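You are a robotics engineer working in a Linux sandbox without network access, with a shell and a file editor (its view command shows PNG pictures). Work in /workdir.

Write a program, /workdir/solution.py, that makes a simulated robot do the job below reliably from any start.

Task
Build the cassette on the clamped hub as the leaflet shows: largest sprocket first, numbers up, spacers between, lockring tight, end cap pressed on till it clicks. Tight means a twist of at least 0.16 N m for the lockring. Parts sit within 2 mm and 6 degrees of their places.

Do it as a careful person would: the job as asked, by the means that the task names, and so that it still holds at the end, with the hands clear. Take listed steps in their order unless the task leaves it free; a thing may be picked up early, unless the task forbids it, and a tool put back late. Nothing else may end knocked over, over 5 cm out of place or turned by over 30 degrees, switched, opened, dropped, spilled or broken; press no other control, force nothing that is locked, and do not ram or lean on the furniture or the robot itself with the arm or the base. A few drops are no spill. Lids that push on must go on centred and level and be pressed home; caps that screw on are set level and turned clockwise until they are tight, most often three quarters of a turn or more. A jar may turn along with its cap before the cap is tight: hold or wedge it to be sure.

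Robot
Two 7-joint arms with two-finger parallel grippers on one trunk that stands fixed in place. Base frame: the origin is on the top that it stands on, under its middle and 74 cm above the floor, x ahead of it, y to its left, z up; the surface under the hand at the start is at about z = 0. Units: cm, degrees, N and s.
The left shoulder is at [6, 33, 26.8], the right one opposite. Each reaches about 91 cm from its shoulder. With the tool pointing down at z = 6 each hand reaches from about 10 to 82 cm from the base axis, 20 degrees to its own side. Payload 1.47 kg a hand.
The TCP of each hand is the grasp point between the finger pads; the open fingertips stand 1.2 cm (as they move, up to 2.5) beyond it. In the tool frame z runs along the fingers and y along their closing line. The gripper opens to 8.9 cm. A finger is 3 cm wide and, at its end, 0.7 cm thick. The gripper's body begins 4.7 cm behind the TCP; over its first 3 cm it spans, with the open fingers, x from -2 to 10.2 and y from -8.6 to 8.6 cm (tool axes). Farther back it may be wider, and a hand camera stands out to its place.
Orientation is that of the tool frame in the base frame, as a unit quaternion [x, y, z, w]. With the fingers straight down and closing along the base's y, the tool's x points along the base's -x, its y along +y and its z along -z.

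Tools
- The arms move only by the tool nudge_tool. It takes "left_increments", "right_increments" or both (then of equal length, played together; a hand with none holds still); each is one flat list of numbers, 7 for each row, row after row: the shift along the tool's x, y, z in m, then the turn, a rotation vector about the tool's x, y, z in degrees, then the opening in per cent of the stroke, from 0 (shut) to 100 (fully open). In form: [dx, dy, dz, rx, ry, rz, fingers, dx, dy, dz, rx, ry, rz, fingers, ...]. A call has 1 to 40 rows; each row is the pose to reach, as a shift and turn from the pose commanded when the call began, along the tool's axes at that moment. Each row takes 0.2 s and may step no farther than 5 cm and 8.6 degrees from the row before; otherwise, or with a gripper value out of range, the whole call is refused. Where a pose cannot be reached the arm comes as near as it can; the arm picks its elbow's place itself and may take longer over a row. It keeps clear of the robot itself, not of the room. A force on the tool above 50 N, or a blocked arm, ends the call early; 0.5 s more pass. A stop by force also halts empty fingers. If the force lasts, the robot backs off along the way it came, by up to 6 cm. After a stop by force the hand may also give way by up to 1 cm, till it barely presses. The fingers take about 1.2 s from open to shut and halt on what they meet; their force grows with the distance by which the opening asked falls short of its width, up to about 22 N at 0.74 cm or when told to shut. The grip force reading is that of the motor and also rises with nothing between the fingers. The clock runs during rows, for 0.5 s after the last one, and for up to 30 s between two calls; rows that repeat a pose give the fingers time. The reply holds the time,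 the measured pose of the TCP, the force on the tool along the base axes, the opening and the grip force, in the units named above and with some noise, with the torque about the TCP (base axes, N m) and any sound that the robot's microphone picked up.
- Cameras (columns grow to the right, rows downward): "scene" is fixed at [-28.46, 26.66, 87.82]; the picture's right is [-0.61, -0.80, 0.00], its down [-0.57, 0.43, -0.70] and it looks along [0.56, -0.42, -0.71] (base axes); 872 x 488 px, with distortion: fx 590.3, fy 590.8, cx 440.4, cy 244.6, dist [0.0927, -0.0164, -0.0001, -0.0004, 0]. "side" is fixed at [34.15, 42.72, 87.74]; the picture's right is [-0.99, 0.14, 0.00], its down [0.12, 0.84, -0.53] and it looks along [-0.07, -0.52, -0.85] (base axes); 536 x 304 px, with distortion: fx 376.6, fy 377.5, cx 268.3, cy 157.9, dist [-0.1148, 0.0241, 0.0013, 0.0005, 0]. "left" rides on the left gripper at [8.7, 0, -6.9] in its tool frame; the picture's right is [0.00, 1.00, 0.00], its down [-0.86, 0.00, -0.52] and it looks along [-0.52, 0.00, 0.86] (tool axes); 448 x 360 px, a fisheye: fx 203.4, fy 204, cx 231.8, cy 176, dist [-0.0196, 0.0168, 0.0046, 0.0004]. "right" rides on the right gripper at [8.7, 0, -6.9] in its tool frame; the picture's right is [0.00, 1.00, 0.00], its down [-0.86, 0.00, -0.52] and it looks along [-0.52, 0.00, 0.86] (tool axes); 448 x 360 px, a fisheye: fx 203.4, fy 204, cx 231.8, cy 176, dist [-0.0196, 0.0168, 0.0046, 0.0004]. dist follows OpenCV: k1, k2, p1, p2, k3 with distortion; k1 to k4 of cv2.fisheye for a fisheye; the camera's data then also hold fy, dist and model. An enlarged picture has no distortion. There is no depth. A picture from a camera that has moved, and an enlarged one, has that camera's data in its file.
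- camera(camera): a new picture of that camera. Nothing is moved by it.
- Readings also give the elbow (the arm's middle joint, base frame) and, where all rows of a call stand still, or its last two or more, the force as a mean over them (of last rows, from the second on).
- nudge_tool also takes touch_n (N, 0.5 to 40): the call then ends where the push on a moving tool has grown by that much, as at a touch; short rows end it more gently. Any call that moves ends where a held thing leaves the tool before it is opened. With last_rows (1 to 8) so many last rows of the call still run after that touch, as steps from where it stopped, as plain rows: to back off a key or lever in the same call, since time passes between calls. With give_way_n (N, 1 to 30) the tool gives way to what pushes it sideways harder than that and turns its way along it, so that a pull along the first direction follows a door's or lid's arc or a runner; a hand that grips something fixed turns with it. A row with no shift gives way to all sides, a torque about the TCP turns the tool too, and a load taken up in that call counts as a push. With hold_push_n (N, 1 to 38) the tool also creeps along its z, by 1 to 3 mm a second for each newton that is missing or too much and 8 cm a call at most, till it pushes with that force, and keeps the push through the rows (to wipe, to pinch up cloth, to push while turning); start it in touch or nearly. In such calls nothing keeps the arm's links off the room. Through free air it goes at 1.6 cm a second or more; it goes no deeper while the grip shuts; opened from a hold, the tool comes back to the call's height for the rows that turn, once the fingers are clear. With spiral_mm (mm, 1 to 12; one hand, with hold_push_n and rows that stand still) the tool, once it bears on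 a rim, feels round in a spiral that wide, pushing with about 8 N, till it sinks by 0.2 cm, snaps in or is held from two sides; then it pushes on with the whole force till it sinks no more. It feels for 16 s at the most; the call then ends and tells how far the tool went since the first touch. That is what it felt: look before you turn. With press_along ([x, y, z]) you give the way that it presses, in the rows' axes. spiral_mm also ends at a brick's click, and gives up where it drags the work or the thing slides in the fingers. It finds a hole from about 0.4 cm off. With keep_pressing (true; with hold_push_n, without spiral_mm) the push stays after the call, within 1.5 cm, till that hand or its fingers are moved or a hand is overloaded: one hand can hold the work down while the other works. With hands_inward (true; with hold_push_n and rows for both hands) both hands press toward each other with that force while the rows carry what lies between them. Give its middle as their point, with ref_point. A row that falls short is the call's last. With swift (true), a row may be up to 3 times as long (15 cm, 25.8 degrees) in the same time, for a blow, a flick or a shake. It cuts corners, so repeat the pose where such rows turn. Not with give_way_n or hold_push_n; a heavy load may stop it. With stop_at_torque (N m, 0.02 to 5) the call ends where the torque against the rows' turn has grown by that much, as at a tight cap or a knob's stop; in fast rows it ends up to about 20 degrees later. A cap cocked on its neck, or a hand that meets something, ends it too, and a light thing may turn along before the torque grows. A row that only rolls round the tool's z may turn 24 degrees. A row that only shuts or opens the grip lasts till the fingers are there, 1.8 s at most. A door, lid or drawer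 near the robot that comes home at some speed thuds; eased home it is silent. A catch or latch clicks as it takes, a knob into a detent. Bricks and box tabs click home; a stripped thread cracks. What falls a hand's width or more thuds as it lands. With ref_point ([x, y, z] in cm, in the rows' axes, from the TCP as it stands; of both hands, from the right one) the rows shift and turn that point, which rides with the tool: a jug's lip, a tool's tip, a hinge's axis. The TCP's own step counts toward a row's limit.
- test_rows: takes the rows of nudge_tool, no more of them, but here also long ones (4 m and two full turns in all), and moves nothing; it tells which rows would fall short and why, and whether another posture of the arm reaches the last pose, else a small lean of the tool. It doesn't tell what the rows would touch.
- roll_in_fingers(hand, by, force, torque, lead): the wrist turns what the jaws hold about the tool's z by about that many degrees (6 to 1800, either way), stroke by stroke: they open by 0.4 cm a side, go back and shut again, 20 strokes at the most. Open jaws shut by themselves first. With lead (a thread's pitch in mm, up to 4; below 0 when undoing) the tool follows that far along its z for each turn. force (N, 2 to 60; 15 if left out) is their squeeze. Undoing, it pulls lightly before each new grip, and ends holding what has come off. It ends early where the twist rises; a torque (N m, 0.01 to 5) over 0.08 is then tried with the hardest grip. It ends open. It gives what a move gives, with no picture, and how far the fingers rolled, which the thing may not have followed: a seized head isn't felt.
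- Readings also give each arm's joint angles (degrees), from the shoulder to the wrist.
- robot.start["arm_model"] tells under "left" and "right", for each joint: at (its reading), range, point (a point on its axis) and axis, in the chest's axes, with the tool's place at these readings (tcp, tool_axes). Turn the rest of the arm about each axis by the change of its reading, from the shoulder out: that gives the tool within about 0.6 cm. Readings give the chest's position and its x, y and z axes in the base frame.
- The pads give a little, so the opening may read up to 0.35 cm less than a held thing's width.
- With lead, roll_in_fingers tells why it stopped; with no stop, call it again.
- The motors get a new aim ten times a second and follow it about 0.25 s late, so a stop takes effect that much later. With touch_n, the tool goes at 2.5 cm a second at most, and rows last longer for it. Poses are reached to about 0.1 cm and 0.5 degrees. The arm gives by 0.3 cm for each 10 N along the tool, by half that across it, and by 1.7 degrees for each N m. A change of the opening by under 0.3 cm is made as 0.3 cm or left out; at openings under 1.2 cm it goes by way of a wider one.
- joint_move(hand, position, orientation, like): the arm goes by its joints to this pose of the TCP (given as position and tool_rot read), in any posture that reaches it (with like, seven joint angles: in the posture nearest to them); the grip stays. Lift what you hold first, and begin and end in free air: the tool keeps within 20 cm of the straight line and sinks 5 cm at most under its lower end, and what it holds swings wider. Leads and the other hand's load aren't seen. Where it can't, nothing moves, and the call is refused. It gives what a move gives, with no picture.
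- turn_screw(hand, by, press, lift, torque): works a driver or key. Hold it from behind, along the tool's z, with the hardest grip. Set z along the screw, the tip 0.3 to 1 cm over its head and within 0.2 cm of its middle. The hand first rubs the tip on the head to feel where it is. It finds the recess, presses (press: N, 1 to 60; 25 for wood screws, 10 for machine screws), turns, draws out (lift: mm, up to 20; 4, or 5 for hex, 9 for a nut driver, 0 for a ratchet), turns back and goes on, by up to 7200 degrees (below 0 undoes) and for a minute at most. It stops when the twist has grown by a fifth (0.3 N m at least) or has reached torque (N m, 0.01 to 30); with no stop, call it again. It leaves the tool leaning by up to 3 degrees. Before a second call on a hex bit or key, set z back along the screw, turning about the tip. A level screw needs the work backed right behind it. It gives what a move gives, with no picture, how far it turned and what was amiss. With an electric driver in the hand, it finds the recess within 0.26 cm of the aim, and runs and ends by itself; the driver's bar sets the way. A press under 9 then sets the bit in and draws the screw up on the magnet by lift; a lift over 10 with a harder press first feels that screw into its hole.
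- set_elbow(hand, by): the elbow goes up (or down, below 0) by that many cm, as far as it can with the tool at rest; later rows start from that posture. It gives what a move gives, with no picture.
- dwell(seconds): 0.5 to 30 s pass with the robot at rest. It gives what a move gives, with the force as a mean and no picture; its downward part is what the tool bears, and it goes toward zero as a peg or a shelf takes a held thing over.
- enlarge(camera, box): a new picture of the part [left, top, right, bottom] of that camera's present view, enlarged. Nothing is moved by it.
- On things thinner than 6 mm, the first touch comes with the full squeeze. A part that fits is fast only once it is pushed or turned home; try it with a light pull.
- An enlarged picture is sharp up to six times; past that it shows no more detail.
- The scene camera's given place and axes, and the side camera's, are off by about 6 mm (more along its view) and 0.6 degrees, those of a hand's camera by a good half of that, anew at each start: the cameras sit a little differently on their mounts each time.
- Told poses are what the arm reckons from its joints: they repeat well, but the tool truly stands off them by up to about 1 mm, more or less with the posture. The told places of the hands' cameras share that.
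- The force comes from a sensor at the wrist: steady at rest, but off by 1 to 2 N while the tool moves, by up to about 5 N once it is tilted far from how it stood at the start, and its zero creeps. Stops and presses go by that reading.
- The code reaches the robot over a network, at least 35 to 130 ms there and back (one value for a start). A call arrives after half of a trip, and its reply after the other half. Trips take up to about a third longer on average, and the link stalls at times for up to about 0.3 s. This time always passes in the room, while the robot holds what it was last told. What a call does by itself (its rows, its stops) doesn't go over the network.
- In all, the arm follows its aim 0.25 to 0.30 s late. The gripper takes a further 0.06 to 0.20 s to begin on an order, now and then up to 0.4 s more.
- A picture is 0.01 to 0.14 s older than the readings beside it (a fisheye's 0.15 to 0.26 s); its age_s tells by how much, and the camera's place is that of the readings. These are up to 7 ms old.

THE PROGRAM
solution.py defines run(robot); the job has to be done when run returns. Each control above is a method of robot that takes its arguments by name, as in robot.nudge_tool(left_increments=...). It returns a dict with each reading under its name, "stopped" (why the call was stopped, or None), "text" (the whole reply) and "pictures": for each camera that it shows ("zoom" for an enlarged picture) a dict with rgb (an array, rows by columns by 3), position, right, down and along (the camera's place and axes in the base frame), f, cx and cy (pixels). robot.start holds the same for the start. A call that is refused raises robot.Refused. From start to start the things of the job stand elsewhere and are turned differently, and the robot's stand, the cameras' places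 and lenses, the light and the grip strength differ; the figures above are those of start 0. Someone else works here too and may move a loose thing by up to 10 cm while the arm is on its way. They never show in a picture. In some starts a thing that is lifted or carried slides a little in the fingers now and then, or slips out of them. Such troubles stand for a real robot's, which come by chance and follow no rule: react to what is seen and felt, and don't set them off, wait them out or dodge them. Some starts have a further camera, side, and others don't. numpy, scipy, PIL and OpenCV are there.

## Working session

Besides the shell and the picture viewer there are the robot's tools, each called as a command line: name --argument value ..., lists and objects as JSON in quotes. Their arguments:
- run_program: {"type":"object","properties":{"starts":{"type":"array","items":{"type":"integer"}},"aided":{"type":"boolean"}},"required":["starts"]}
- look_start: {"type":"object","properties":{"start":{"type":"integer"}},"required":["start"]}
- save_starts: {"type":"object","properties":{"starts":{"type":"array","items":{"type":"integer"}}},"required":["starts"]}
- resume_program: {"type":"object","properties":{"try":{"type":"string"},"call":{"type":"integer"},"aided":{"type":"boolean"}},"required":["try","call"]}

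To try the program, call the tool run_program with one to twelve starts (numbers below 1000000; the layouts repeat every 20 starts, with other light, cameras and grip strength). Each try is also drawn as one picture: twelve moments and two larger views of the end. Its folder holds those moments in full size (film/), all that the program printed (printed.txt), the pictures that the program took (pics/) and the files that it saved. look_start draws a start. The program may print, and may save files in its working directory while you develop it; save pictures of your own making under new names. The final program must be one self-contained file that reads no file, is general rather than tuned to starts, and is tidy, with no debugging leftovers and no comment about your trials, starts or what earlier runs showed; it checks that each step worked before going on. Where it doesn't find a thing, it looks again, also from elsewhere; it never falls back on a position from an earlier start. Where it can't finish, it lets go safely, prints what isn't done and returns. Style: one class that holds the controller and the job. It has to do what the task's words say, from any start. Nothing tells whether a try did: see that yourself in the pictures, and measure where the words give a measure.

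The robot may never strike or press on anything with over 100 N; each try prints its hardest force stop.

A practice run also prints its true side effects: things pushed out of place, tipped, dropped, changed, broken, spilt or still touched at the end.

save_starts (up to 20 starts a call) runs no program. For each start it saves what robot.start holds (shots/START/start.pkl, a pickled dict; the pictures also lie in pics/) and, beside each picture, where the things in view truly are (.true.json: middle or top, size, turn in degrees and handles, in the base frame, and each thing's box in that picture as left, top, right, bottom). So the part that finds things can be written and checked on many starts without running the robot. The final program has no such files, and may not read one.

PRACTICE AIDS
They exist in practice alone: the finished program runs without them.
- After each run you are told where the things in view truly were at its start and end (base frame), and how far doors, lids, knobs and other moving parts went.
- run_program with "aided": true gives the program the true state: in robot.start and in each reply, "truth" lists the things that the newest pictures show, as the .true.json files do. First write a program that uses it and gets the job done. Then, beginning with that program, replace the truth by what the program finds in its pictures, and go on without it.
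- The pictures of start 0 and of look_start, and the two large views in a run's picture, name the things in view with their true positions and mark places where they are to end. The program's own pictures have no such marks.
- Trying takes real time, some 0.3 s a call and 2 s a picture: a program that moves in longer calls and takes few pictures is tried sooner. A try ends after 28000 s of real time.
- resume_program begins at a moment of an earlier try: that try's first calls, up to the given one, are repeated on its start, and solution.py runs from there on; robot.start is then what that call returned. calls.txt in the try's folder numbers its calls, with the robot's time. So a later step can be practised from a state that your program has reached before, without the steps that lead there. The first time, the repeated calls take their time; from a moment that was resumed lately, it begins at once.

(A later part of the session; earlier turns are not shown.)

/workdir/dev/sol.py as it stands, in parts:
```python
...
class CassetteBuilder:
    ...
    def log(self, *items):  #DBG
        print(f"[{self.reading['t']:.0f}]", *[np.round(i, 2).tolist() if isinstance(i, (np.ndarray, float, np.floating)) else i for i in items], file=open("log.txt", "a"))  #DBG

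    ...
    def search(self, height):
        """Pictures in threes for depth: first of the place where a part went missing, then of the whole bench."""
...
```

run_program --starts '[276,277,278,279,280,281,282,283,284,285,286,287]' --aided true

```text
start 276: the program ran to its end; ended at 348 s after 245 calls; force stops 0; side effects: pedal nut tipped; pedal nut was pushed out of place; picture: runs/047_start276/film.png
truly, at the start (base frame, cm): spoke guard middle [40.2, -38.4, 7.7], turned -85.0 degrees; shiny thirty-two-tooth sprocket middle [45.1, 11.0, 7.3], turned -90.0 degrees; sprocket spacer middle [26.9, -0.9, 2.7], turned -90.0 degrees; shiny twenty-eight-tooth sprocket middle [35.3, -38.7, 6.5], turned -85.0 degrees; sprocket spacer middle [24.8, -25.5, 2.7], turned -83.0 degrees; shiny twenty-five-tooth sprocket middle [35.5, 11.0, 5.9], turned -90.0 degrees; sprocket spacer middle [33.3, -0.9, 2.7], turned -90.0 degrees; shiny twenty-two-tooth sprocket middle [40.2, 11.0, 5.3], turned -90.0 degrees; sprocket spacer middle [31.1, -24.8, 2.7], turned -83.0 degrees; shiny twenty-tooth sprocket middle [25.7, -39.5, 4.9], turned -85.0 degrees; sprocket spacer middle [39.7, -0.9, 2.7], turned -90.0 degrees; shiny eighteen-tooth sprocket middle [30.6, 11.0, 4.5], turned -90.0 degrees; sprocket spacer middle [37.5, -24.0, 2.7], turned -83.0 degrees; shiny sixteen-tooth sprocket middle [30.5, -39.1, 4.1], turned -85.0 degrees; sprocket spacer middle [46.1, -0.8, 2.7], turned -90.0 degrees; shiny fourteen-tooth sprocket middle [25.8, 11.0, 3.7], turned -90.0 degrees
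truly, at the end (base frame, cm): spoke guard middle [45.3, -14.0, 0.7], turned 149.0 degrees; shiny thirty-two-tooth sprocket middle [45.1, 11.0, 7.3], turned -90.0 degrees; sprocket spacer middle [26.9, -0.9, 2.7], turned -90.0 degrees; shiny twenty-eight-tooth sprocket middle [35.2, -44.5, 6.5], turned -100.0 degrees; sprocket spacer middle [24.7, -25.6, 2.7], turned -84.0 degrees; shiny twenty-five-tooth sprocket middle [35.5, 11.0, 5.9], turned -90.0 degrees; sprocket spacer middle [33.9, -1.2, 2.5], turned -91.0 degrees; shiny twenty-two-tooth sprocket middle [40.2, 11.0, 5.3], turned -90.0 degrees; sprocket spacer middle [31.0, -24.9, 2.7], turned -84.0 degrees; shiny twenty-tooth sprocket middle [25.6, -43.2, 4.9], turned -100.0 degrees; sprocket spacer middle [39.7, -0.8, 2.7], turned -89.0 degrees; shiny eighteen-tooth sprocket middle [30.6, 11.0, 4.5], turned -90.0 degrees; sprocket spacer middle [37.4, -24.3, 2.7], turned -84.0 degrees; shiny sixteen-tooth sprocket middle [30.2, -44.0, 4.1], turned -100.0 degrees; sprocket spacer middle [46.1, -0.8, 2.7], turned -90.0 degrees; shiny fourteen-tooth sprocket middle [25.8, 11.0, 3.7], turned -90.0 degrees
spoke guard: the plate is not in its slot
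spoke guard: dropped
spoke guard: the left hand has lost its part
spoke guard: the fingers met something on their way to the part
spoke guard: the left hand has lost its part
spoke guard: the right hand has lost its part
END spoke guard False {1: 'hub', 6: 'hub', 14: 'hub', 18: 'hub', 5: 'hub', 13: 'top', 19: 'carry', 20: 'top'}

start 277: the program ran to its end; ended at 1278 s after 839 calls; force stops 0; side effects: none; picture: runs/047_start277/film.png
truly, at the start (base frame, cm): spoke guard middle [37.4, -23.7, 7.7], turned -92.0 degrees; shiny thirty-two-tooth sprocket middle [39.0, 24.8, 7.3], turned -92.0 degrees; sprocket spacer middle [18.1, 13.2, 2.7], turned -95.0 degrees; shiny twenty-eight-tooth sprocket middle [32.5, -23.5, 6.5], turned -92.0 degrees; sprocket spacer middle [12.1, -12.8, 2.7], turned -82.0 degrees; shiny twenty-five-tooth sprocket middle [29.3, 25.0, 5.9], turned -92.0 degrees; sprocket spacer middle [24.4, 12.7, 2.7], turned -95.0 degrees; shiny twenty-two-tooth sprocket middle [34.1, 24.9, 5.3], turned -92.0 degrees; sprocket spacer middle [18.5, -11.9, 2.7], turned -82.0 degrees; shiny twenty-tooth sprocket middle [22.9, -23.2, 4.9], turned -92.0 degrees; sprocket spacer middle [30.8, 12.1, 2.7], turned -95.0 degrees; shiny eighteen-tooth sprocket middle [24.5, 25.2, 4.5], turned -92.0 degrees; sprocket spacer middle [24.8, -11.1, 2.7], turned -82.0 degrees; shiny sixteen-tooth sprocket middle [27.6, -23.4, 4.1], turned -92.0 degrees; sprocket spacer middle [37.2, 11.6, 2.7], turned -95.0 degrees; shiny fourteen-tooth sprocket middle [19.6, 25.3, 3.7], turned -92.0 degrees
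truly, at the end (base frame, cm): spoke guard middle [30.8, 1.0, 10.4], turned 85.0 degrees; shiny thirty-two-tooth sprocket middle [30.8, 1.0, 10.9], turned -130.0 degrees; sprocket spacer middle [30.8, 1.0, 11.5], turned -115.0 degrees; shiny twenty-eight-tooth sprocket middle [30.8, 1.0, 11.3], turned -169.0 degrees; sprocket spacer middle [30.8, 1.0, 12.4], turned 0.0 degrees; shiny twenty-five-tooth sprocket middle [30.8, 1.0, 11.8], turned -170.0 degrees; sprocket spacer middle [30.8, 1.0, 12.0], turned -121.0 degrees; shiny twenty-two-tooth sprocket middle [30.8, 1.0, 12.2], turned -170.0 degrees; sprocket spacer middle [30.8, 1.0, 11.1], turned -43.0 degrees; shiny twenty-tooth sprocket middle [25.2, -4.2, 0.8], turned -11.0 degrees; sprocket spacer middle [30.8, 12.1, 2.7], turned -94.0 degrees; shiny eighteen-tooth sprocket middle [24.5, 25.2, 4.5], turned -92.0 degrees; sprocket spacer middle [17.8, -7.1, 0.1], turned -153.0 degrees; shiny sixteen-tooth sprocket middle [30.8, -26.6, 4.1], turned -113.0 degrees; sprocket spacer middle [37.1, 11.6, 2.7], turned -94.0 degrees; shiny fourteen-tooth sprocket middle [19.6, 25.3, 3.7], turned -92.0 degrees
spoke guard: the plate is not in its slot
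spoke guard: dropped
32-tooth sprocket: the plate is not in its slot
spacer 3: dropped
20-tooth sprocket: dropped
20-tooth sprocket: the left hand has lost its part
20-tooth sprocket: the left hand has lost its part
20-tooth sprocket: the fingers met something on their way to the part
20-tooth sprocket: the fingers met something on their way to the part
20-tooth sprocket: the fingers met something on their way to the part
END 20-tooth sprocket False {1: 'hub', 10: 'hub', 12: 'hub', 18: 'hub', 7: 'top', 17: 'hub', 19: 'hub', 20: 'top'}

start 278: the program ran to its end; ended at 1143 s after 870 calls; force stops 0; side effects: none; picture: runs/047_start278/film.png
truly, at the start (base frame, cm): spoke guard middle [44.9, -8.3, 7.7], turned -87.0 degrees; shiny thirty-two-tooth sprocket middle [41.8, 39.5, 7.3], turned -92.0 degrees; sprocket spacer middle [25.7, 28.8, 2.7], turned -90.0 degrees; shiny twenty-eight-tooth sprocket middle [40.1, -8.5, 6.5], turned -87.0 degrees; sprocket spacer middle [24.2, 3.9, 2.7], turned -87.0 degrees; shiny twenty-five-tooth sprocket middle [32.1, 39.9, 5.9], turned -92.0 degrees; sprocket spacer middle [32.1, 28.8, 2.7], turned -90.0 degrees; shiny twenty-two-tooth sprocket middle [36.9, 39.7, 5.3], turned -92.0 degrees; sprocket spacer middle [30.6, 4.2, 2.7], turned -87.0 degrees; shiny twenty-tooth sprocket middle [30.5, -9.0, 4.9], turned -87.0 degrees; sprocket spacer middle [38.5, 28.8, 2.7], turned -90.0 degrees; shiny eighteen-tooth sprocket middle [27.3, 40.1, 4.5], turned -92.0 degrees; sprocket spacer middle [36.9, 4.5, 2.7], turned -87.0 degrees; shiny sixteen-tooth sprocket middle [35.2, -8.8, 4.1], turned -87.0 degrees; sprocket spacer middle [44.9, 28.8, 2.7], turned -90.0 degrees; shiny fourteen-tooth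 sprocket middle [22.5, 40.3, 3.7], turned -92.0 degrees
truly, at the end (base frame, cm): spoke guard middle [35.8, 16.0, 10.4], turned 120.0 degrees; shiny thirty-two-tooth sprocket middle [35.8, 16.0, 10.9], turned 150.0 degrees; sprocket spacer middle [27.9, 32.7, 0.8], turned -80.0 degrees; shiny twenty-eight-tooth sprocket middle [35.8, 16.0, 11.3], turned -10.0 degrees; sprocket spacer middle [35.8, 16.0, 11.1], turned -70.0 degrees; shiny twenty-five-tooth sprocket middle [35.8, 16.0, 11.8], turned -10.0 degrees; sprocket spacer middle [31.1, 32.6, 0.8], turned -130.0 degrees; shiny twenty-two-tooth sprocket middle [35.8, 16.0, 12.2], turned -10.0 degrees; shiny twenty-tooth sprocket middle [35.8, 16.0, 12.6], turned -170.0 degrees; sprocket spacer middle [40.7, 23.8, 0.1], turned -70.0 degrees; shiny eighteen-tooth sprocket middle [27.1, 40.1, 4.5], turned -92.0 degrees; sprocket spacer middle [35.8, 16.0, 12.4], turned -68.0 degrees; shiny sixteen-tooth sprocket middle [35.1, -8.9, 4.1], turned -87.0 degrees; sprocket spacer middle [45.2, 27.6, 2.3], turned -92.0 degrees; shiny fourteen-tooth sprocket middle [22.3, 40.5, 3.7], turned -92.0 degrees; sprocket spacer middle [35.8, 16.0, 11.5], turned -68.0 degrees
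32-tooth sprocket: dropped
32-tooth sprocket: the left hand has lost its part
32-tooth sprocket: the left hand has lost its part
28-tooth sprocket: dropped
28-tooth sprocket: the fingers closed on something else
spacer 2: the pegged spacer is not where it was seen
spacer 2: the spacer is not where it was seen
spacer 3: dropped
spacer 3: the spacer is not where it was seen
spacer 3: the pegged spacer is not where it was seen
spacer 5: the pegged spacer is not where it was seen
spacer 5: neither arm can get to its work
spacer 5: the pegged spacer is not where it was seen
spacer 5: neither arm can get to its work
spacer 5: the pegged spacer is not where it was seen
spacer 5: the pegged spacer is not where it was seen
END spacer 5 False {2: 'carry', 4: 'top', 12: 'top', 18: 'carry', 7: 'carry', 17: 'hub', 19: 'carry', 20: 'hub'}

start 279: the program ran to its end; ended at 2409 s after 1345 calls; force stops 0; side effects: none; picture: runs/047_start279/film.png
truly, at the start (base frame, cm): spoke guard middle [40.6, -28.9, 7.7], turned -96.0 degrees; shiny thirty-two-tooth sprocket middle [43.1, 21.0, 7.3], turned -90.0 degrees; sprocket spacer middle [21.3, 6.6, 2.7], turned -87.0 degrees; shiny twenty-eight-tooth sprocket middle [35.7, -28.4, 6.5], turned -96.0 degrees; sprocket spacer middle [21.6, -13.3, 2.7], turned -96.0 degrees; shiny twenty-five-tooth sprocket middle [33.4, 20.9, 5.9], turned -90.0 degrees; sprocket spacer middle [27.6, 6.9, 2.7], turned -87.0 degrees; shiny twenty-two-tooth sprocket middle [38.2, 20.9, 5.3], turned -90.0 degrees; sprocket spacer middle [28.0, -14.0, 2.7], turned -96.0 degrees; shiny twenty-tooth sprocket middle [26.1, -27.5, 4.9], turned -96.0 degrees; sprocket spacer middle [34.0, 7.3, 2.7], turned -87.0 degrees;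 shiny eighteen-tooth sprocket middle [28.6, 20.9, 4.5], turned -90.0 degrees; sprocket spacer middle [34.4, -14.7, 2.7], turned -96.0 degrees; shiny sixteen-tooth sprocket middle [30.9, -27.9, 4.1], turned -96.0 degrees; sprocket spacer middle [40.4, 7.6, 2.7], turned -87.0 degrees; shiny fourteen-tooth sprocket middle [23.8, 20.8, 3.7], turned -90.0 degrees
truly, at the end (base frame, cm): spoke guard middle [30.8, -4.0, 10.4], turned 141.0 degrees; shiny thirty-two-tooth sprocket middle [30.8, -4.0, 10.9], turned -10.0 degrees; sprocket spacer middle [30.8, -4.0, 11.5], turned -109.0 degrees; shiny twenty-eight-tooth sprocket middle [30.8, -4.0, 11.3], turned -50.0 degrees; sprocket spacer middle [30.8, -4.0, 12.0], turned -30.0 degrees; shiny twenty-five-tooth sprocket middle [30.8, -4.0, 11.8], turned -170.0 degrees; sprocket spacer middle [34.2, -6.7, 12.0], turned 129.0 degrees; shiny twenty-two-tooth sprocket middle [30.8, -4.0, 12.7], turned -170.0 degrees; sprocket spacer middle [30.8, -4.0, 12.5], turned -70.0 degrees; shiny twenty-tooth sprocket middle [26.1, -27.5, 4.9], turned -96.0 degrees; sprocket spacer middle [30.8, -4.0, 12.2], turned -30.0 degrees; shiny eighteen-tooth sprocket middle [28.6, 20.9, 4.5], turned -90.0 degrees; sprocket spacer middle [35.2, -19.8, 0.1], turned 119.0 degrees; shiny sixteen-tooth sprocket middle [30.9, -27.9, 4.1], turned -96.0 degrees; sprocket spacer middle [30.8, -4.0, 11.1], turned -47.0 degrees; shiny fourteen-tooth sprocket middle [23.8, 20.8, 3.7], turned -90.0 degrees
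spoke guard: dropped
spoke guard: the left hand has lost its part
spacer 1: the pegged spacer is not where it was seen
spacer 1: the spacer is not where it was seen
spacer 3: dropped
spacer 3: the right hand has lost its part
spacer 3: the spacer does not go home
spacer 3: the spacer does not go home
spacer 3: the spacer does not go home
22-tooth sprocket: the plate does not go home
22-tooth sprocket: the plate does not go home
22-tooth sprocket: the plate does not go home
22-tooth sprocket: the plate does not go home
22-tooth sprocket: the plate does not go home
22-tooth sprocket: the plate does not go home
END 22-tooth sprocket False {1: 'hub', 10: 'carry', 12: 'carry', 16: 'top', 7: 'hub', 15: 'hub', 19: 'top', 20: 'hub'}

start 280: the program ran to its end; ended at 1694 s after 970 calls; force stops 0; side effects: none; picture: runs/047_start280/film.png
truly, at the start (base frame, cm): spoke guard middle [35.1, -34.0, 7.7], turned -90.0 degrees; shiny thirty-two-tooth sprocket middle [37.6, 15.8, 7.3], turned -90.0 degrees; sprocket spacer middle [12.4, 4.3, 2.7], turned -90.0 degrees; shiny twenty-eight-tooth sprocket middle [30.3, -34.0, 6.5], turned -90.0 degrees; sprocket spacer middle [11.9, -20.6, 2.7], turned -93.0 degrees; shiny twenty-five-tooth sprocket middle [27.9, 15.8, 5.9], turned -90.0 degrees; sprocket spacer middle [18.8, 4.2, 2.7], turned -90.0 degrees; shiny twenty-two-tooth sprocket middle [32.7, 15.8, 5.3], turned -90.0 degrees; sprocket spacer middle [18.3, -20.9, 2.7], turned -93.0 degrees; shiny twenty-tooth sprocket middle [20.6, -34.0, 4.9], turned -90.0 degrees; sprocket spacer middle [25.2, 4.2, 2.7], turned -90.0 degrees; shiny eighteen-tooth sprocket middle [23.1, 15.7, 4.5], turned -90.0 degrees; sprocket spacer middle [24.7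, -21.2, 2.7], turned -93.0 degrees; shiny sixteen-tooth sprocket middle [25.4, -34.0, 4.1], turned -90.0 degrees; sprocket spacer middle [31.6, 4.2, 2.7], turned -90.0 degrees; shiny fourteen-tooth sprocket middle [18.2, 15.7, 3.7], turned -90.0 degrees
truly, at the end (base frame, cm): spoke guard middle [25.8, -9.0, 10.4], turned 158.0 degrees; shiny thirty-two-tooth sprocket middle [25.8, -9.0, 10.9], turned -10.0 degrees; sprocket spacer middle [25.8, -9.0, 11.5], turned -131.0 degrees; shiny twenty-eight-tooth sprocket middle [25.8, -9.0, 11.3], turned -130.0 degrees; sprocket spacer middle [11.9, -20.6, 2.7], turned -93.0 degrees; shiny twenty-five-tooth sprocket middle [25.8, -9.0, 11.8], turned -10.0 degrees; sprocket spacer middle [25.8, -9.0, 11.1], turned -108.0 degrees; shiny twenty-two-tooth sprocket middle [25.8, -9.0, 12.2], turned -10.0 degrees; sprocket spacer middle [18.3, -20.9, 2.7], turned -93.0 degrees; shiny twenty-tooth sprocket middle [26.3, -8.8, 14.5], turned -14.0 degrees; sprocket spacer middle [25.8, -9.0, 12.4], turned -110.0 degrees; shiny eighteen-tooth sprocket middle [23.1, 15.7, 4.5], turned -90.0 degrees; sprocket spacer middle [24.7, -21.2, 2.7], turned -93.0 degrees; shiny sixteen-tooth sprocket middle [25.4, -34.0, 4.1], turned -90.0 degrees; shiny fourteen-tooth sprocket middle [18.1, 15.9, 3.7], turned -90.0 degrees; sprocket spacer middle [31.1, -17.6, 0.7], turned -92.0 degrees
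spoke guard: dropped
spacer 1: dropped
spacer 1: the spacer is not where it was seen
20-tooth sprocket: dropped
20-tooth sprocket: the plate does not go home
20-tooth sprocket: the plate does not go home
20-tooth sprocket: the plate does not go home
20-tooth sprocket: the plate does not go home
20-tooth sprocket: the plate does not go home
END 20-tooth sprocket False {1: 'carry', 10: 'hub', 14: 'hub', 18: 'hub', 3: 'top', 13: 'hub', 19: 'hub', 20: 'carry'}

start 281: the program ran to its end; ended at 1762 s after 1245 calls; force stops 0; side effects: none; picture: runs/047_start281/film.png
truly, at the start (base frame, cm): spoke guard middle [40.5, -13.3, 7.7], turned -86.0 degrees; shiny thirty-two-tooth sprocket middle [40.0, 34.8, 7.3], turned -88.0 degrees; sprocket spacer middle [20.8, 23.5, 2.7], turned -92.0 degrees; shiny twenty-eight-tooth sprocket middle [35.7, -13.6, 6.5], turned -86.0 degrees; sprocket spacer middle [22.4, -1.2, 2.7], turned -83.0 degrees; shiny twenty-five-tooth sprocket middle [30.4, 34.4, 5.9], turned -88.0 degrees; sprocket spacer middle [27.2, 23.4, 2.7], turned -92.0 degrees; shiny twenty-two-tooth sprocket middle [35.1, 34.6, 5.3], turned -88.0 degrees; sprocket spacer middle [28.8, -0.4, 2.7], turned -83.0 degrees; shiny twenty-tooth sprocket middle [26.1, -14.2, 4.9], turned -86.0 degrees; sprocket spacer middle [33.6, 23.2, 2.7], turned -92.0 degrees; shiny eighteen-tooth sprocket middle [25.5, 34.2, 4.5], turned -88.0 degrees; sprocket spacer middle [35.1, 0.4, 2.7], turned -83.0 degrees; shiny sixteen-tooth sprocket middle [30.8, -13.9, 4.1], turned -86.0 degrees; sprocket spacer middle [40.0, 23.0, 2.7], turned -92.0 degrees; shiny fourteen-tooth sprocket middle [20.7, 33.9, 3.7], turned -88.0 degrees
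truly, at the end (base frame, cm): spoke guard middle [30.8, 11.0, 10.4], turned -11.0 degrees; shiny thirty-two-tooth sprocket middle [30.8, 11.0, 10.9], turned 129.0 degrees; sprocket spacer middle [30.8, 11.0, 13.2], turned 128.0 degrees; shiny twenty-eight-tooth sprocket middle [30.8, 11.0, 11.3], turned -10.0 degrees; sprocket spacer middle [30.8, 11.0, 11.5], turned -83.0 degrees; shiny twenty-five-tooth sprocket middle [30.8, 11.0, 11.8], turned -170.0 degrees; sprocket spacer middle [30.8, 11.0, 12.8], turned -93.0 degrees; shiny twenty-two-tooth sprocket middle [30.8, 11.0, 12.2], turned -10.0 degrees; sprocket spacer middle [43.7, 11.8, 0.1], turned 168.0 degrees; shiny twenty-tooth sprocket middle [30.8, 11.0, 12.6], turned -10.0 degrees; sprocket spacer middle [30.8, 11.0, 12.4], turned -89.0 degrees; shiny eighteen-tooth sprocket middle [30.8, 11.0, 13.0], turned -130.0 degrees; sprocket spacer middle [30.8, 11.0, 13.7], turned -123.0 degrees; shiny sixteen-tooth sprocket middle [30.8, 11.0, 13.4], turned 150.0 degrees; sprocket spacer middle [30.8, 11.0, 11.1], turned -108.0 degrees; shiny fourteen-tooth sprocket middle [15.3, 33.9, 0.1], turned -95.0 degrees
32-tooth sprocket: dropped
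spacer 2: dropped
spacer 2: the spacer is not where it was seen
25-tooth sprocket: dropped
16-tooth sprocket: dropped
spacer 7: dropped
spacer 7: neither arm can get to its work
14-tooth sprocket: dropped
14-tooth sprocket: neither arm can get to its work
14-tooth sprocket: neither arm can get to its work
14-tooth sprocket: neither arm can get to its work
14-tooth sprocket: neither arm can get to its work
14-tooth sprocket: neither arm can get to its work
END 14-tooth sprocket False {2: 'hub', 6: 'hub', 14: 'hub', 16: 'top', 5: 'top', 15: 'hub', 19: 'top', 20: 'top'}

start 282: the program ran to its end; ended at 319 s after 204 calls; force stops 0; side effects: none; picture: runs/047_start282/film.png
truly, at the start (base frame, cm): spoke guard middle [35.1, -24.0, 7.7], turned -90.0 degrees; shiny thirty-two-tooth sprocket middle [39.9, 24.8, 7.3], turned -88.0 degrees; sprocket spacer middle [17.4, 13.3, 2.7], turned -89.0 degrees; shiny twenty-eight-tooth sprocket middle [30.3, -24.0, 6.5], turned -90.0 degrees; sprocket spacer middle [15.4, -12.5, 2.7], turned -87.0 degrees; shiny twenty-five-tooth sprocket middle [30.2, 24.4, 5.9], turned -88.0 degrees; sprocket spacer middle [23.8, 13.4, 2.7], turned -89.0 degrees; shiny twenty-two-tooth sprocket middle [35.0, 24.6, 5.3], turned -88.0 degrees; sprocket spacer middle [21.8, -12.2, 2.7], turned -87.0 degrees; shiny twenty-tooth sprocket middle [20.6, -24.0, 4.9], turned -90.0 degrees; sprocket spacer middle [30.2, 13.6, 2.7], turned -89.0 degrees; shiny eighteen-tooth sprocket middle [25.4, 24.2, 4.5], turned -88.0 degrees; sprocket spacer middle [28.2, -11.9, 2.7], turned -87.0 degrees; shiny sixteen-tooth sprocket middle [25.4, -24.0, 4.1], turned -90.0 degrees; sprocket spacer middle [36.6, 13.7, 2.7],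 turned -89.0 degrees; shiny fourteen-tooth sprocket middle [20.5, 24.0, 3.7], turned -88.0 degrees
truly, at the end (base frame, cm): spoke guard middle [25.8, 1.1, 10.4], turned -23.0 degrees; shiny thirty-two-tooth sprocket middle [45.3, 26.8, 1.4], turned -112.0 degrees; sprocket spacer middle [17.4, 13.3, 2.7], turned -89.0 degrees; shiny twenty-eight-tooth sprocket middle [30.3, -24.0, 6.5], turned -90.0 degrees; sprocket spacer middle [15.4, -12.5, 2.7], turned -87.0 degrees; shiny twenty-five-tooth sprocket middle [30.2, 24.4, 5.9], turned -88.0 degrees; sprocket spacer middle [23.8, 13.4, 2.7], turned -89.0 degrees; shiny twenty-two-tooth sprocket middle [35.0, 24.6, 5.3], turned -88.0 degrees; sprocket spacer middle [21.8, -12.2, 2.7], turned -87.0 degrees; shiny twenty-tooth sprocket middle [20.6, -24.0, 4.9], turned -90.0 degrees; sprocket spacer middle [30.2, 13.6, 2.7], turned -89.0 degrees; shiny eighteen-tooth sprocket middle [25.4, 24.2, 4.5], turned -88.0 degrees; sprocket spacer middle [28.2, -11.9, 2.7], turned -87.0 degrees; shiny sixteen-tooth sprocket middle [25.4, -24.0, 4.1], turned -90.0 degrees; sprocket spacer middle [36.6, 13.7, 2.7], turned -89.0 degrees; shiny fourteen-tooth sprocket middle [20.5, 24.0, 3.7], turned -88.0 degrees
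32-tooth sprocket: dropped
32-tooth sprocket: neither arm can get to its work
32-tooth sprocket: neither arm can get to its work
32-tooth sprocket: neither arm can get to its work
32-tooth sprocket: neither arm can get to its work
32-tooth sprocket: neither arm can get to its work
END 32-tooth sprocket False {2: 'top', 4: 'carry', 12: 'hub', 18: 'hub', 7: 'hub', 15: 'hub', 19: 'hub', 20: 'carry'}

start 283: the program ran to its end; ended at 1698 s after 1325 calls; force stops 0; side effects: none; picture: runs/047_start283/film.png
truly, at the start (base frame, cm): spoke guard middle [37.7, -28.3, 7.7], turned -87.0 degrees; shiny thirty-two-tooth sprocket middle [35.1, 21.0, 7.3], turned -90.0 degrees; sprocket spacer middle [16.4, 9.1, 2.7], turned -92.0 degrees; shiny twenty-eight-tooth sprocket middle [32.8, -28.5, 6.5], turned -87.0 degrees; sprocket spacer middle [13.6, -16.4, 2.7], turned -86.0 degrees; shiny twenty-five-tooth sprocket middle [25.5, 21.0, 5.9], turned -90.0 degrees; sprocket spacer middle [22.8, 8.9, 2.7], turned -92.0 degrees; shiny twenty-two-tooth sprocket middle [30.2, 21.0, 5.3], turned -90.0 degrees; sprocket spacer middle [20.0, -16.0, 2.7], turned -86.0 degrees; shiny twenty-tooth sprocket middle [23.2, -29.0, 4.9], turned -87.0 degrees; sprocket spacer middle [29.2, 8.7, 2.7], turned -92.0 degrees; shiny eighteen-tooth sprocket middle [20.6, 21.0, 4.5], turned -90.0 degrees; sprocket spacer middle [26.4, -15.6, 2.7], turned -86.0 degrees; shiny sixteen-tooth sprocket middle [28.0, -28.7, 4.1], turned -87.0 degrees; sprocket spacer middle [35.6, 8.6, 2.7], turned -92.0 degrees; shiny fourteen-tooth sprocket middle [15.8, 21.0, 3.7], turned -90.0 degrees
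truly, at the end (base frame, cm): spoke guard middle [25.8, -4.0, 10.4], turned -94.0 degrees; shiny thirty-two-tooth sprocket middle [25.8, -4.0, 10.9], turned -11.0 degrees; sprocket spacer middle [20.9, 13.5, 0.1], turned -42.0 degrees; shiny twenty-eight-tooth sprocket middle [25.8, -4.0, 11.3], turned -50.0 degrees; sprocket spacer middle [25.8, -4.0, 12.4], turned -67.0 degrees; shiny twenty-five-tooth sprocket middle [25.8, -4.0, 11.8], turned -130.0 degrees; sprocket spacer middle [25.8, -4.0, 12.0], turned -131.0 degrees; shiny twenty-two-tooth sprocket middle [25.8, -4.0, 12.2], turned -170.0 degrees; sprocket spacer middle [25.8, -4.0, 12.8], turned -68.0 degrees; shiny twenty-tooth sprocket middle [25.8, -4.0, 12.6], turned -170.0 degrees; sprocket spacer middle [25.8, -4.0, 11.5], turned -169.0 degrees; shiny eighteen-tooth sprocket middle [25.8, -4.0, 13.0], turned 70.0 degrees; sprocket spacer middle [25.8, -4.0, 13.7], turned -47.0 degrees; shiny sixteen-tooth sprocket middle [25.8, -4.0, 13.4], turned -50.0 degrees; sprocket spacer middle [25.8, -4.0, 11.1], turned -112.0 degrees; shiny fourteen-tooth sprocket middle [25.8, -4.0, 13.9], turned 30.0 degrees
spoke guard: dropped
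spacer 2: dropped
spacer 2: the fingers met something on their way to the part
22-tooth sprocket: dropped
22-tooth sprocket: the plate is not where it was seen
22-tooth sprocket: the plate is not where it was seen
22-tooth sprocket: the plate is not where it was seen
20-tooth sprocket: the right arm cannot get to its work
18-tooth sprocket: dropped
18-tooth sprocket: the right hand has lost its part
18-tooth sprocket: the right hand has lost its part
spacer 8: the fingers closed on something else
spacer 8: the fingers met something on their way to the part
spacer 8: the pegged spacer is not where it was seen
spacer 8: the fingers met something on their way to the part
spacer 8: the fingers met something on their way to the part
spacer 8: the pegged spacer is not where it was seen
END spacer 8 False {1: 'top', 8: 'carry', 12: 'top', 18: 'hub', 5: 'top', 17: 'hub', 19: 'hub', 20: 'hub'}

start 284: the program ran to its end; ended at 1506 s after 932 calls; force stops 0; side effects: none; picture: runs/047_start284/film.png
truly, at the start (base frame, cm): spoke guard middle [47.5, -8.3, 7.7], turned -91.0 degrees; shiny thirty-two-tooth sprocket middle [45.1, 41.0, 7.3], turned -90.0 degrees; sprocket spacer middle [25.8, 27.0, 2.7], turned -84.0 degrees; shiny twenty-eight-tooth sprocket middle [42.6, -8.2, 6.5], turned -91.0 degrees; sprocket spacer middle [23.6, 5.1, 2.7], turned -86.0 degrees; shiny twenty-five-tooth sprocket middle [35.5, 41.0, 5.9], turned -90.0 degrees; sprocket spacer middle [32.2, 27.7, 2.7], turned -84.0 degrees; shiny twenty-two-tooth sprocket middle [40.2, 41.0, 5.3], turned -90.0 degrees; sprocket spacer middle [30.0, 5.6, 2.7], turned -86.0 degrees; shiny twenty-tooth sprocket middle [33.0, -8.1, 4.9], turned -91.0 degrees; sprocket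 spacer middle [38.5, 28.4, 2.7], turned -84.0 degrees; shiny eighteen-tooth sprocket middle [30.6, 41.0, 4.5], turned -90.0 degrees; sprocket spacer middle [36.4, 6.0, 2.7], turned -86.0 degrees; shiny sixteen-tooth sprocket middle [37.7, -8.1, 4.1], turned -91.0 degrees; sprocket spacer middle [44.9, 29.0, 2.7], turned -84.0 degrees; shiny fourteen-tooth sprocket middle [25.8, 41.0, 3.7], turned -90.0 degrees
truly, at the end (base frame, cm): spoke guard middle [35.8, 16.0, 10.4], turned -56.0 degrees; shiny thirty-two-tooth sprocket middle [35.8, 16.0, 10.9], turned -9.0 degrees; sprocket spacer middle [26.2, 32.8, 0.1], turned 66.0 degrees; shiny twenty-eight-tooth sprocket middle [35.8, 16.0, 11.3], turned -10.0 degrees; sprocket spacer middle [35.8, 16.0, 11.5], turned -68.0 degrees; shiny twenty-five-tooth sprocket middle [35.8, 16.0, 11.8], turned -10.0 degrees; sprocket spacer middle [35.8, 16.0, 12.4], turned -105.0 degrees; shiny twenty-two-tooth sprocket middle [35.8, 16.0, 12.2], turned -10.0 degrees; sprocket spacer middle [29.8, 5.5, 2.7], turned -86.0 degrees; shiny twenty-tooth sprocket middle [35.8, 16.0, 12.6], turned -170.0 degrees; sprocket spacer middle [35.8, 16.0, 12.0], turned -144.0 degrees; shiny eighteen-tooth sprocket middle [45.7, 11.5, 0.7], turned 98.0 degrees; sprocket spacer middle [36.2, 5.9, 2.7], turned -86.0 degrees; shiny sixteen-tooth sprocket middle [37.7, -8.0, 4.1], turned -91.0 degrees; sprocket spacer middle [35.8, 16.0, 11.1], turned -108.0 degrees; shiny fourteen-tooth sprocket middle [25.4, 41.1, 3.7], turned -90.0 degrees
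spoke guard: dropped
spacer 3: dropped
spacer 3: the fingers met something on their way to the part
20-tooth sprocket: dropped
20-tooth sprocket: the plate does not go home
20-tooth sprocket: the plate does not go home
18-tooth sprocket: dropped
18-tooth sprocket: the right hand has lost its part
18-tooth sprocket: the fingers met something on their way to the part
18-tooth sprocket: the fingers met something on their way to the part
18-tooth sprocket: the fingers met something on their way to the part
18-tooth sprocket: the plate is not where it was seen
END 18-tooth sprocket False {1: 'hub', 10: 'hub', 12: 'top', 18: 'top', 7: 'top', 13: 'carry', 19: 'carry', 20: 'top'}

start 285: the program ran to its end; ended at 1240 s after 891 calls; force stops 0; side effects: none; picture: runs/047_start285/film.png
truly, at the start (base frame, cm): spoke guard middle [38.1, -33.2, 7.7], turned -95.0 degrees; shiny thirty-two-tooth sprocket middle [42.3, 14.5, 7.3], turned -90.0 degrees; sprocket spacer middle [20.7, 3.8, 2.7], turned -90.0 degrees; shiny twenty-eight-tooth sprocket middle [33.3, -32.8, 6.5], turned -95.0 degrees; sprocket spacer middle [19.5, -20.6, 2.7], turned -90.0 degrees; shiny twenty-five-tooth sprocket middle [32.7, 14.5, 5.9], turned -90.0 degrees; sprocket spacer middle [27.1, 3.8, 2.7], turned -90.0 degrees; shiny twenty-two-tooth sprocket middle [37.5, 14.5, 5.3], turned -90.0 degrees; sprocket spacer middle [25.9, -20.6, 2.7], turned -90.0 degrees; shiny twenty-tooth sprocket middle [23.7, -32.0, 4.9], turned -95.0 degrees; sprocket spacer middle [33.5, 3.8, 2.7], turned -90.0 degrees; shiny eighteen-tooth sprocket middle [27.8, 14.5, 4.5], turned -90.0 degrees; sprocket spacer middle [32.3, -20.7, 2.7], turned -90.0 degrees; shiny sixteen-tooth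 sprocket middle [28.4, -32.4, 4.1], turned -95.0 degrees; sprocket spacer middle [39.9, 3.8, 2.7], turned -90.0 degrees; shiny fourteen-tooth sprocket middle [23.0, 14.5, 3.7], turned -90.0 degrees
truly, at the end (base frame, cm): spoke guard middle [30.8, -9.0, 10.4], turned 68.0 degrees; shiny thirty-two-tooth sprocket middle [30.8, -9.0, 10.9], turned -10.0 degrees; shiny twenty-eight-tooth sprocket middle [30.8, -9.0, 11.3], turned -170.0 degrees; sprocket spacer middle [31.1, -8.3, 14.1], turned -33.0 degrees; shiny twenty-five-tooth sprocket middle [30.8, -9.0, 11.8], turned -170.0 degrees; sprocket spacer middle [27.1, 3.8, 2.7], turned -90.0 degrees; shiny twenty-two-tooth sprocket middle [30.8, -9.0, 12.2], turned -169.0 degrees; sprocket spacer middle [20.5, -13.6, 0.1], turned -175.0 degrees; shiny twenty-tooth sprocket middle [23.5, -34.8, 4.9], turned -102.0 degrees; sprocket spacer middle [30.9, -8.7, 14.1], turned -119.0 degrees; shiny eighteen-tooth sprocket middle [27.8, 14.5, 4.5], turned -90.0 degrees; sprocket spacer middle [29.5, -12.7, 12.4], turned 6.0 degrees; shiny sixteen-tooth sprocket middle [28.3, -35.9, 4.0], turned -103.0 degrees; shiny fourteen-tooth sprocket middle [23.0, 14.5, 3.7], turned -90.0 degrees; shiny twelve-tooth sprocket middle [18.8, -33.8, 3.3], turned -102.0 degrees; lockring middle [16.8, -5.5, 0.7], turned -65.0 degrees
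spoke guard: the plate is not in its slot
spoke guard: the plate is not in its slot
spoke guard: dropped
spacer 4: dropped
spacer 4: the right hand has lost its part
spacer 4: the spacer does not go home
spacer 4: the left hand has lost its part
spacer 4: the spacer does not go home
spacer 4: the spacer does not go home
END spacer 4 False {1: 'top', 10: 'top', 12: 'top', 18: 'top', 9: 'hub', 11: 'carry', 19: 'top', 20: 'hub'}

start 286: the program ran to its end; ended at 384 s after 257 calls; force stops 0; side effects: none; picture: runs/047_start286/film.png
truly, at the start (base frame, cm): spoke guard middle [42.9, -8.4, 7.7], turned -90.0 degrees; shiny thirty-two-tooth sprocket middle [44.2, 39.5, 7.3], turned -93.0 degrees; sprocket spacer middle [24.9, 27.9, 2.7], turned -95.0 degrees; shiny twenty-eight-tooth sprocket middle [38.0, -8.4, 6.5], turned -90.0 degrees; sprocket spacer middle [23.1, 6.4, 2.7], turned -92.0 degrees; shiny twenty-five-tooth sprocket middle [34.5, 40.1, 5.9], turned -93.0 degrees; sprocket spacer middle [31.2, 27.3, 2.7], turned -95.0 degrees; shiny twenty-two-tooth sprocket middle [39.3, 39.8, 5.3], turned -93.0 degrees; sprocket spacer middle [29.5, 6.1, 2.7], turned -92.0 degrees; shiny twenty-tooth sprocket middle [28.4, -8.4, 4.9], turned -90.0 degrees; sprocket spacer middle [37.6, 26.7, 2.7], turned -95.0 degrees; shiny eighteen-tooth sprocket middle [29.7, 40.4, 4.5], turned -93.0 degrees; sprocket spacer middle [35.9, 5.9, 2.7], turned -92.0 degrees; shiny sixteen-tooth sprocket middle [33.1, -8.4, 4.1], turned -90.0 degrees; sprocket spacer middle [44.0, 26.1, 2.7], turned -95.0 degrees; shiny fourteen-tooth sprocket middle [24.9, 40.7, 3.7], turned -93.0 degrees
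truly, at the end (base frame, cm): spoke guard middle [35.8, 16.0, 10.4], turned -160.0 degrees; shiny thirty-two-tooth sprocket middle [46.7, 13.3, 0.1], turned -52.0 degrees; sprocket spacer middle [24.9, 27.9, 2.7], turned -95.0 degrees; shiny twenty-eight-tooth sprocket middle [38.0, -8.4, 6.5], turned -90.0 degrees; sprocket spacer middle [22.4, 6.3, 2.7], turned -95.0 degrees; shiny twenty-five-tooth sprocket middle [34.5, 40.1, 5.9], turned -93.0 degrees; sprocket spacer middle [31.2, 27.3, 2.7], turned -95.0 degrees; shiny twenty-two-tooth sprocket middle [39.3, 39.8, 5.3], turned -93.0 degrees; sprocket spacer middle [28.7, 5.7, 2.7], turned -94.0 degrees; shiny twenty-tooth sprocket middle [28.4, -8.4, 4.9], turned -90.0 degrees; sprocket spacer middle [37.6, 26.7, 2.7], turned -95.0 degrees; shiny eighteen-tooth sprocket middle [29.7, 40.4, 4.5], turned -93.0 degrees; sprocket spacer middle [35.0, 5.1, 2.7], turned -94.0 degrees; shiny sixteen-tooth sprocket middle [33.1, -8.4, 4.1], turned -90.0 degrees; sprocket spacer middle [44.0, 26.1, 2.7], turned -95.0 degrees; shiny fourteen-tooth sprocket middle [24.9, 40.7, 3.7], turned -93.0 degrees
32-tooth sprocket: dropped
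32-tooth sprocket: the fingers met something on their way to the part
32-tooth sprocket: the fingers met something on their way to the part
32-tooth sprocket: the fingers met something on their way to the part
32-tooth sprocket: the left hand has lost its part
32-tooth sprocket: the right hand has lost its part
END 32-tooth sprocket False {2: 'carry', 8: 'hub', 14: 'top', 18: 'hub', 5: 'top', 17: 'top', 19: 'top', 20: 'top'}

start 287: the program ran to its end; ended at 1954 s after 1362 calls; force stops 0; side effects: none; picture: runs/047_start287/film.png
truly, at the start (base frame, cm): spoke guard middle [41.8, -8.0, 7.7], turned -93.0 degrees; shiny thirty-two-tooth sprocket middle [42.8, 39.7, 7.3], turned -91.0 degrees; sprocket spacer middle [25.7, 28.8, 2.7], turned -90.0 degrees; shiny twenty-eight-tooth sprocket middle [37.0, -7.7, 6.5], turned -93.0 degrees; sprocket spacer middle [23.2, 6.0, 2.7], turned -90.0 degrees; shiny twenty-five-tooth sprocket middle [33.1, 39.9, 5.9], turned -91.0 degrees; sprocket spacer middle [32.1, 28.8, 2.7], turned -90.0 degrees; shiny twenty-two-tooth sprocket middle [37.9, 39.8, 5.3], turned -91.0 degrees; sprocket spacer middle [29.6, 6.0, 2.7], turned -90.0 degrees; shiny twenty-tooth sprocket middle [27.3, -7.3, 4.9], turned -93.0 degrees; sprocket spacer middle [38.5, 28.8, 2.7], turned -90.0 degrees; shiny eighteen-tooth sprocket middle [28.3, 40.0, 4.5], turned -91.0 degrees; sprocket spacer middle [36.0, 6.0, 2.7], turned -90.0 degrees; shiny sixteen-tooth sprocket middle [32.1, -7.5, 4.1], turned -93.0 degrees; sprocket spacer middle [44.9, 28.8, 2.7], turned -90.0 degrees; shiny fourteen-tooth sprocket middle [23.4, 40.1, 3.7], turned -91.0 degrees
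truly, at the end (base frame, cm): spoke guard middle [35.8, 16.0, 10.4], turned -161.0 degrees; shiny thirty-two-tooth sprocket middle [35.8, 16.0, 10.9], turned -90.0 degrees; sprocket spacer middle [35.8, 16.0, 12.0], turned -111.0 degrees; shiny twenty-eight-tooth sprocket middle [35.8, 16.0, 11.3], turned -10.0 degrees; sprocket spacer middle [22.8, 11.7, 1.2], turned 115.0 degrees; shiny twenty-five-tooth sprocket middle [35.8, 16.0, 11.8], turned -90.0 degrees; sprocket spacer middle [35.8, 16.0, 11.5], turned -151.0 degrees; shiny twenty-two-tooth sprocket middle [35.8, 16.0, 12.2], turned -10.0 degrees; sprocket spacer middle [35.8, 16.0, 12.8], turned -91.0 degrees; shiny twenty-tooth sprocket middle [35.8, 16.0, 12.6], turned -10.0 degrees; sprocket spacer middle [35.8, 16.0, 13.7], turned -109.0 degrees; shiny eighteen-tooth sprocket middle [35.8, 16.0, 13.0], turned -10.0 degrees; sprocket spacer middle [35.8, 16.0, 13.2], turned -90.0 degrees; shiny sixteen-tooth sprocket middle [35.8, 16.0, 13.4], turned -50.0 degrees; sprocket spacer middle [35.8, 16.0, 11.1], turned -110.0 degrees; shiny fourteen-tooth sprocket middle [35.8, 16.0, 13.9], turned -130.0 degrees
32-tooth sprocket: dropped
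28-tooth sprocket: the plate is not in its slot
spacer 2: dropped
spacer 2: the spacer is not where it was seen
25-tooth sprocket: the left hand has lost its part
25-tooth sprocket: the left hand has lost its part
22-tooth sprocket: dropped
16-tooth sprocket: dropped
spacer 8: neither arm can get to its work
spacer 8: no spacer is to be seen
spacer 8: the pegged spacer is not where it was seen
spacer 8: neither arm can get to its work
spacer 8: the pegged spacer is not where it was seen
spacer 8: neither arm can get to its work
END spacer 8 False {2: 'top', 8: 'hub', 14: 'hub', 18: 'hub', 5: 'top', 17: 'top', 19: 'hub', 20: 'carry'}
```

```bash
cd /workdir; cat > dev/drops.py <<'E'
import re,glob,sys
for d in sorted(glob.glob(f'/workdir/runs/{sys.argv[1]}_*')):
    L=[l for l in open(d+'/log.txt').read().split('\n') if re.search(r'\] (STEP|DROP|ODD|TROUBLE)',l)]
    steps=[];cur=None
    for l in L:
        k,rest=re.match(r'\[\d+\] (\w+) ?(.*)',l).groups()
        if k=='STEP':
            if not cur or cur['n']!=rest: cur={'n':rest,'tr':[],'drop':None,'odd':None,'tries':0}; steps.append(cur)
            cur['tries']+=1
        elif k=='DROP': cur['drop']=rest.split()[0]
        elif k=='TROUBLE': cur['tr'].append(rest)
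        elif k=='ODD' and cur['drop'] and cur['odd'] is None: cur['odd']=rest
    for s in steps:
        if s['drop']:
            key='spacer' if 'spacer' in s['n'] else 'lockring' if 'lock' in s['n'] else 'cap' if 'cap' in s['n'] else None
            odd=[o for o in re.findall(r'[a-z][a-z\- ]*\[.*?\]t[\d.]+',s['odd']) if (key in o if key else not re.search('spacer|lockring|cap',o))]
            print(d[-3:],s['n'][:9],s['drop'],'OK' if s['tries']>len(s['tr']) else 'FAIL',s['tries'],' '.join(o[o.index('['):] for o in odd))
E
python3 dev/drops.py 047
```

```text
276 spoke gua hub FAIL 6 [36.1,-13.3,17.1]t154
277 spoke gua hub OK 3 [31.1,0.8,17.6]t26
277 spacer 3 top OK 2 [24.3,13.0,2.7]t20
277 20-tooth  hub FAIL 6 [25.2,-4.2,0.8]t9
278 32-tooth  carry OK 4 [38.5,27.3,3.1]t159
278 28-tooth  top OK 3 [46.3,-8.9,2.3]t3
278 spacer 3 carry OK 4 [27.9,32.7,0.8]t21 [31.1,32.6,0.8]t18 [40.7,23.8,0.1]t0 [45.2,27.6,2.3]t43
279 spoke gua hub OK 3 [30.6,-4.4,17.5]t27
279 spacer 3 hub OK 6 [30.5,-4.3,14.0]t39 [33.5,-18.8,0.7]t16
280 spoke gua carry OK 2 [33.1,-16.8,2.0]t164
280 spacer 1 top OK 3 
280 20-tooth  hub FAIL 6 [25.8,-9.0,10.4]t180 [25.4,-9.6,15.0]t38
281 32-tooth  hub OK 2 [31.3,11.0,17.4]t26
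281 spacer 2 top OK 3 
281 25-tooth  hub OK 2 [30.8,11.0,10.9]t180 [30.9,11.7,14.6]t36
281 16-tooth  hub OK 2 [30.8,11.0,10.9]t180 [43.3,19.1,0.8]t169
281 spacer 7 hub OK 3 [43.7,11.8,0.1]t180
281 14-tooth  top FAIL 6 [30.8,11.0,10.9]t180 [15.3,33.9,0.1]t180
282 32-tooth  top FAIL 6 [45.3,26.8,1.4]t12
283 spoke gua top OK 2 [39.1,-26.8,5.2]t25
283 spacer 2 top OK 3 [19.6,12.0,0.9]t157
283 22-tooth  carry OK 5 [28.6,6.3,2.3]t152
283 18-tooth  top OK 4 [24.5,20.3,2.3]t0
284 spoke gua hub OK 2 [35.5,16.1,17.6]t25
284 spacer 3 top OK 3 [26.2,32.8,0.1]t180
284 20-tooth  hub OK 4 [35.6,16.7,15.0]t39
284 18-tooth  top FAIL 6 [27.5,41.7,4.8]t138
285 spoke gua top OK 4 [41.0,-39.8,1.9]t166
285 spacer 4 hub FAIL 6 [31.1,-8.5,14.1]t46
286 32-tooth  carry FAIL 6 [46.6,13.6,1.0]t8
287 32-tooth  top OK 2 [50.1,41.0,1.2]t10
287 spacer 2 top OK 3 [22.8,11.7,1.2]t147
287 22-tooth  hub OK 2 [35.7,16.1,16.0]t41
287 16-tooth  hub OK 2 [35.4,15.2,14.3]t21
```

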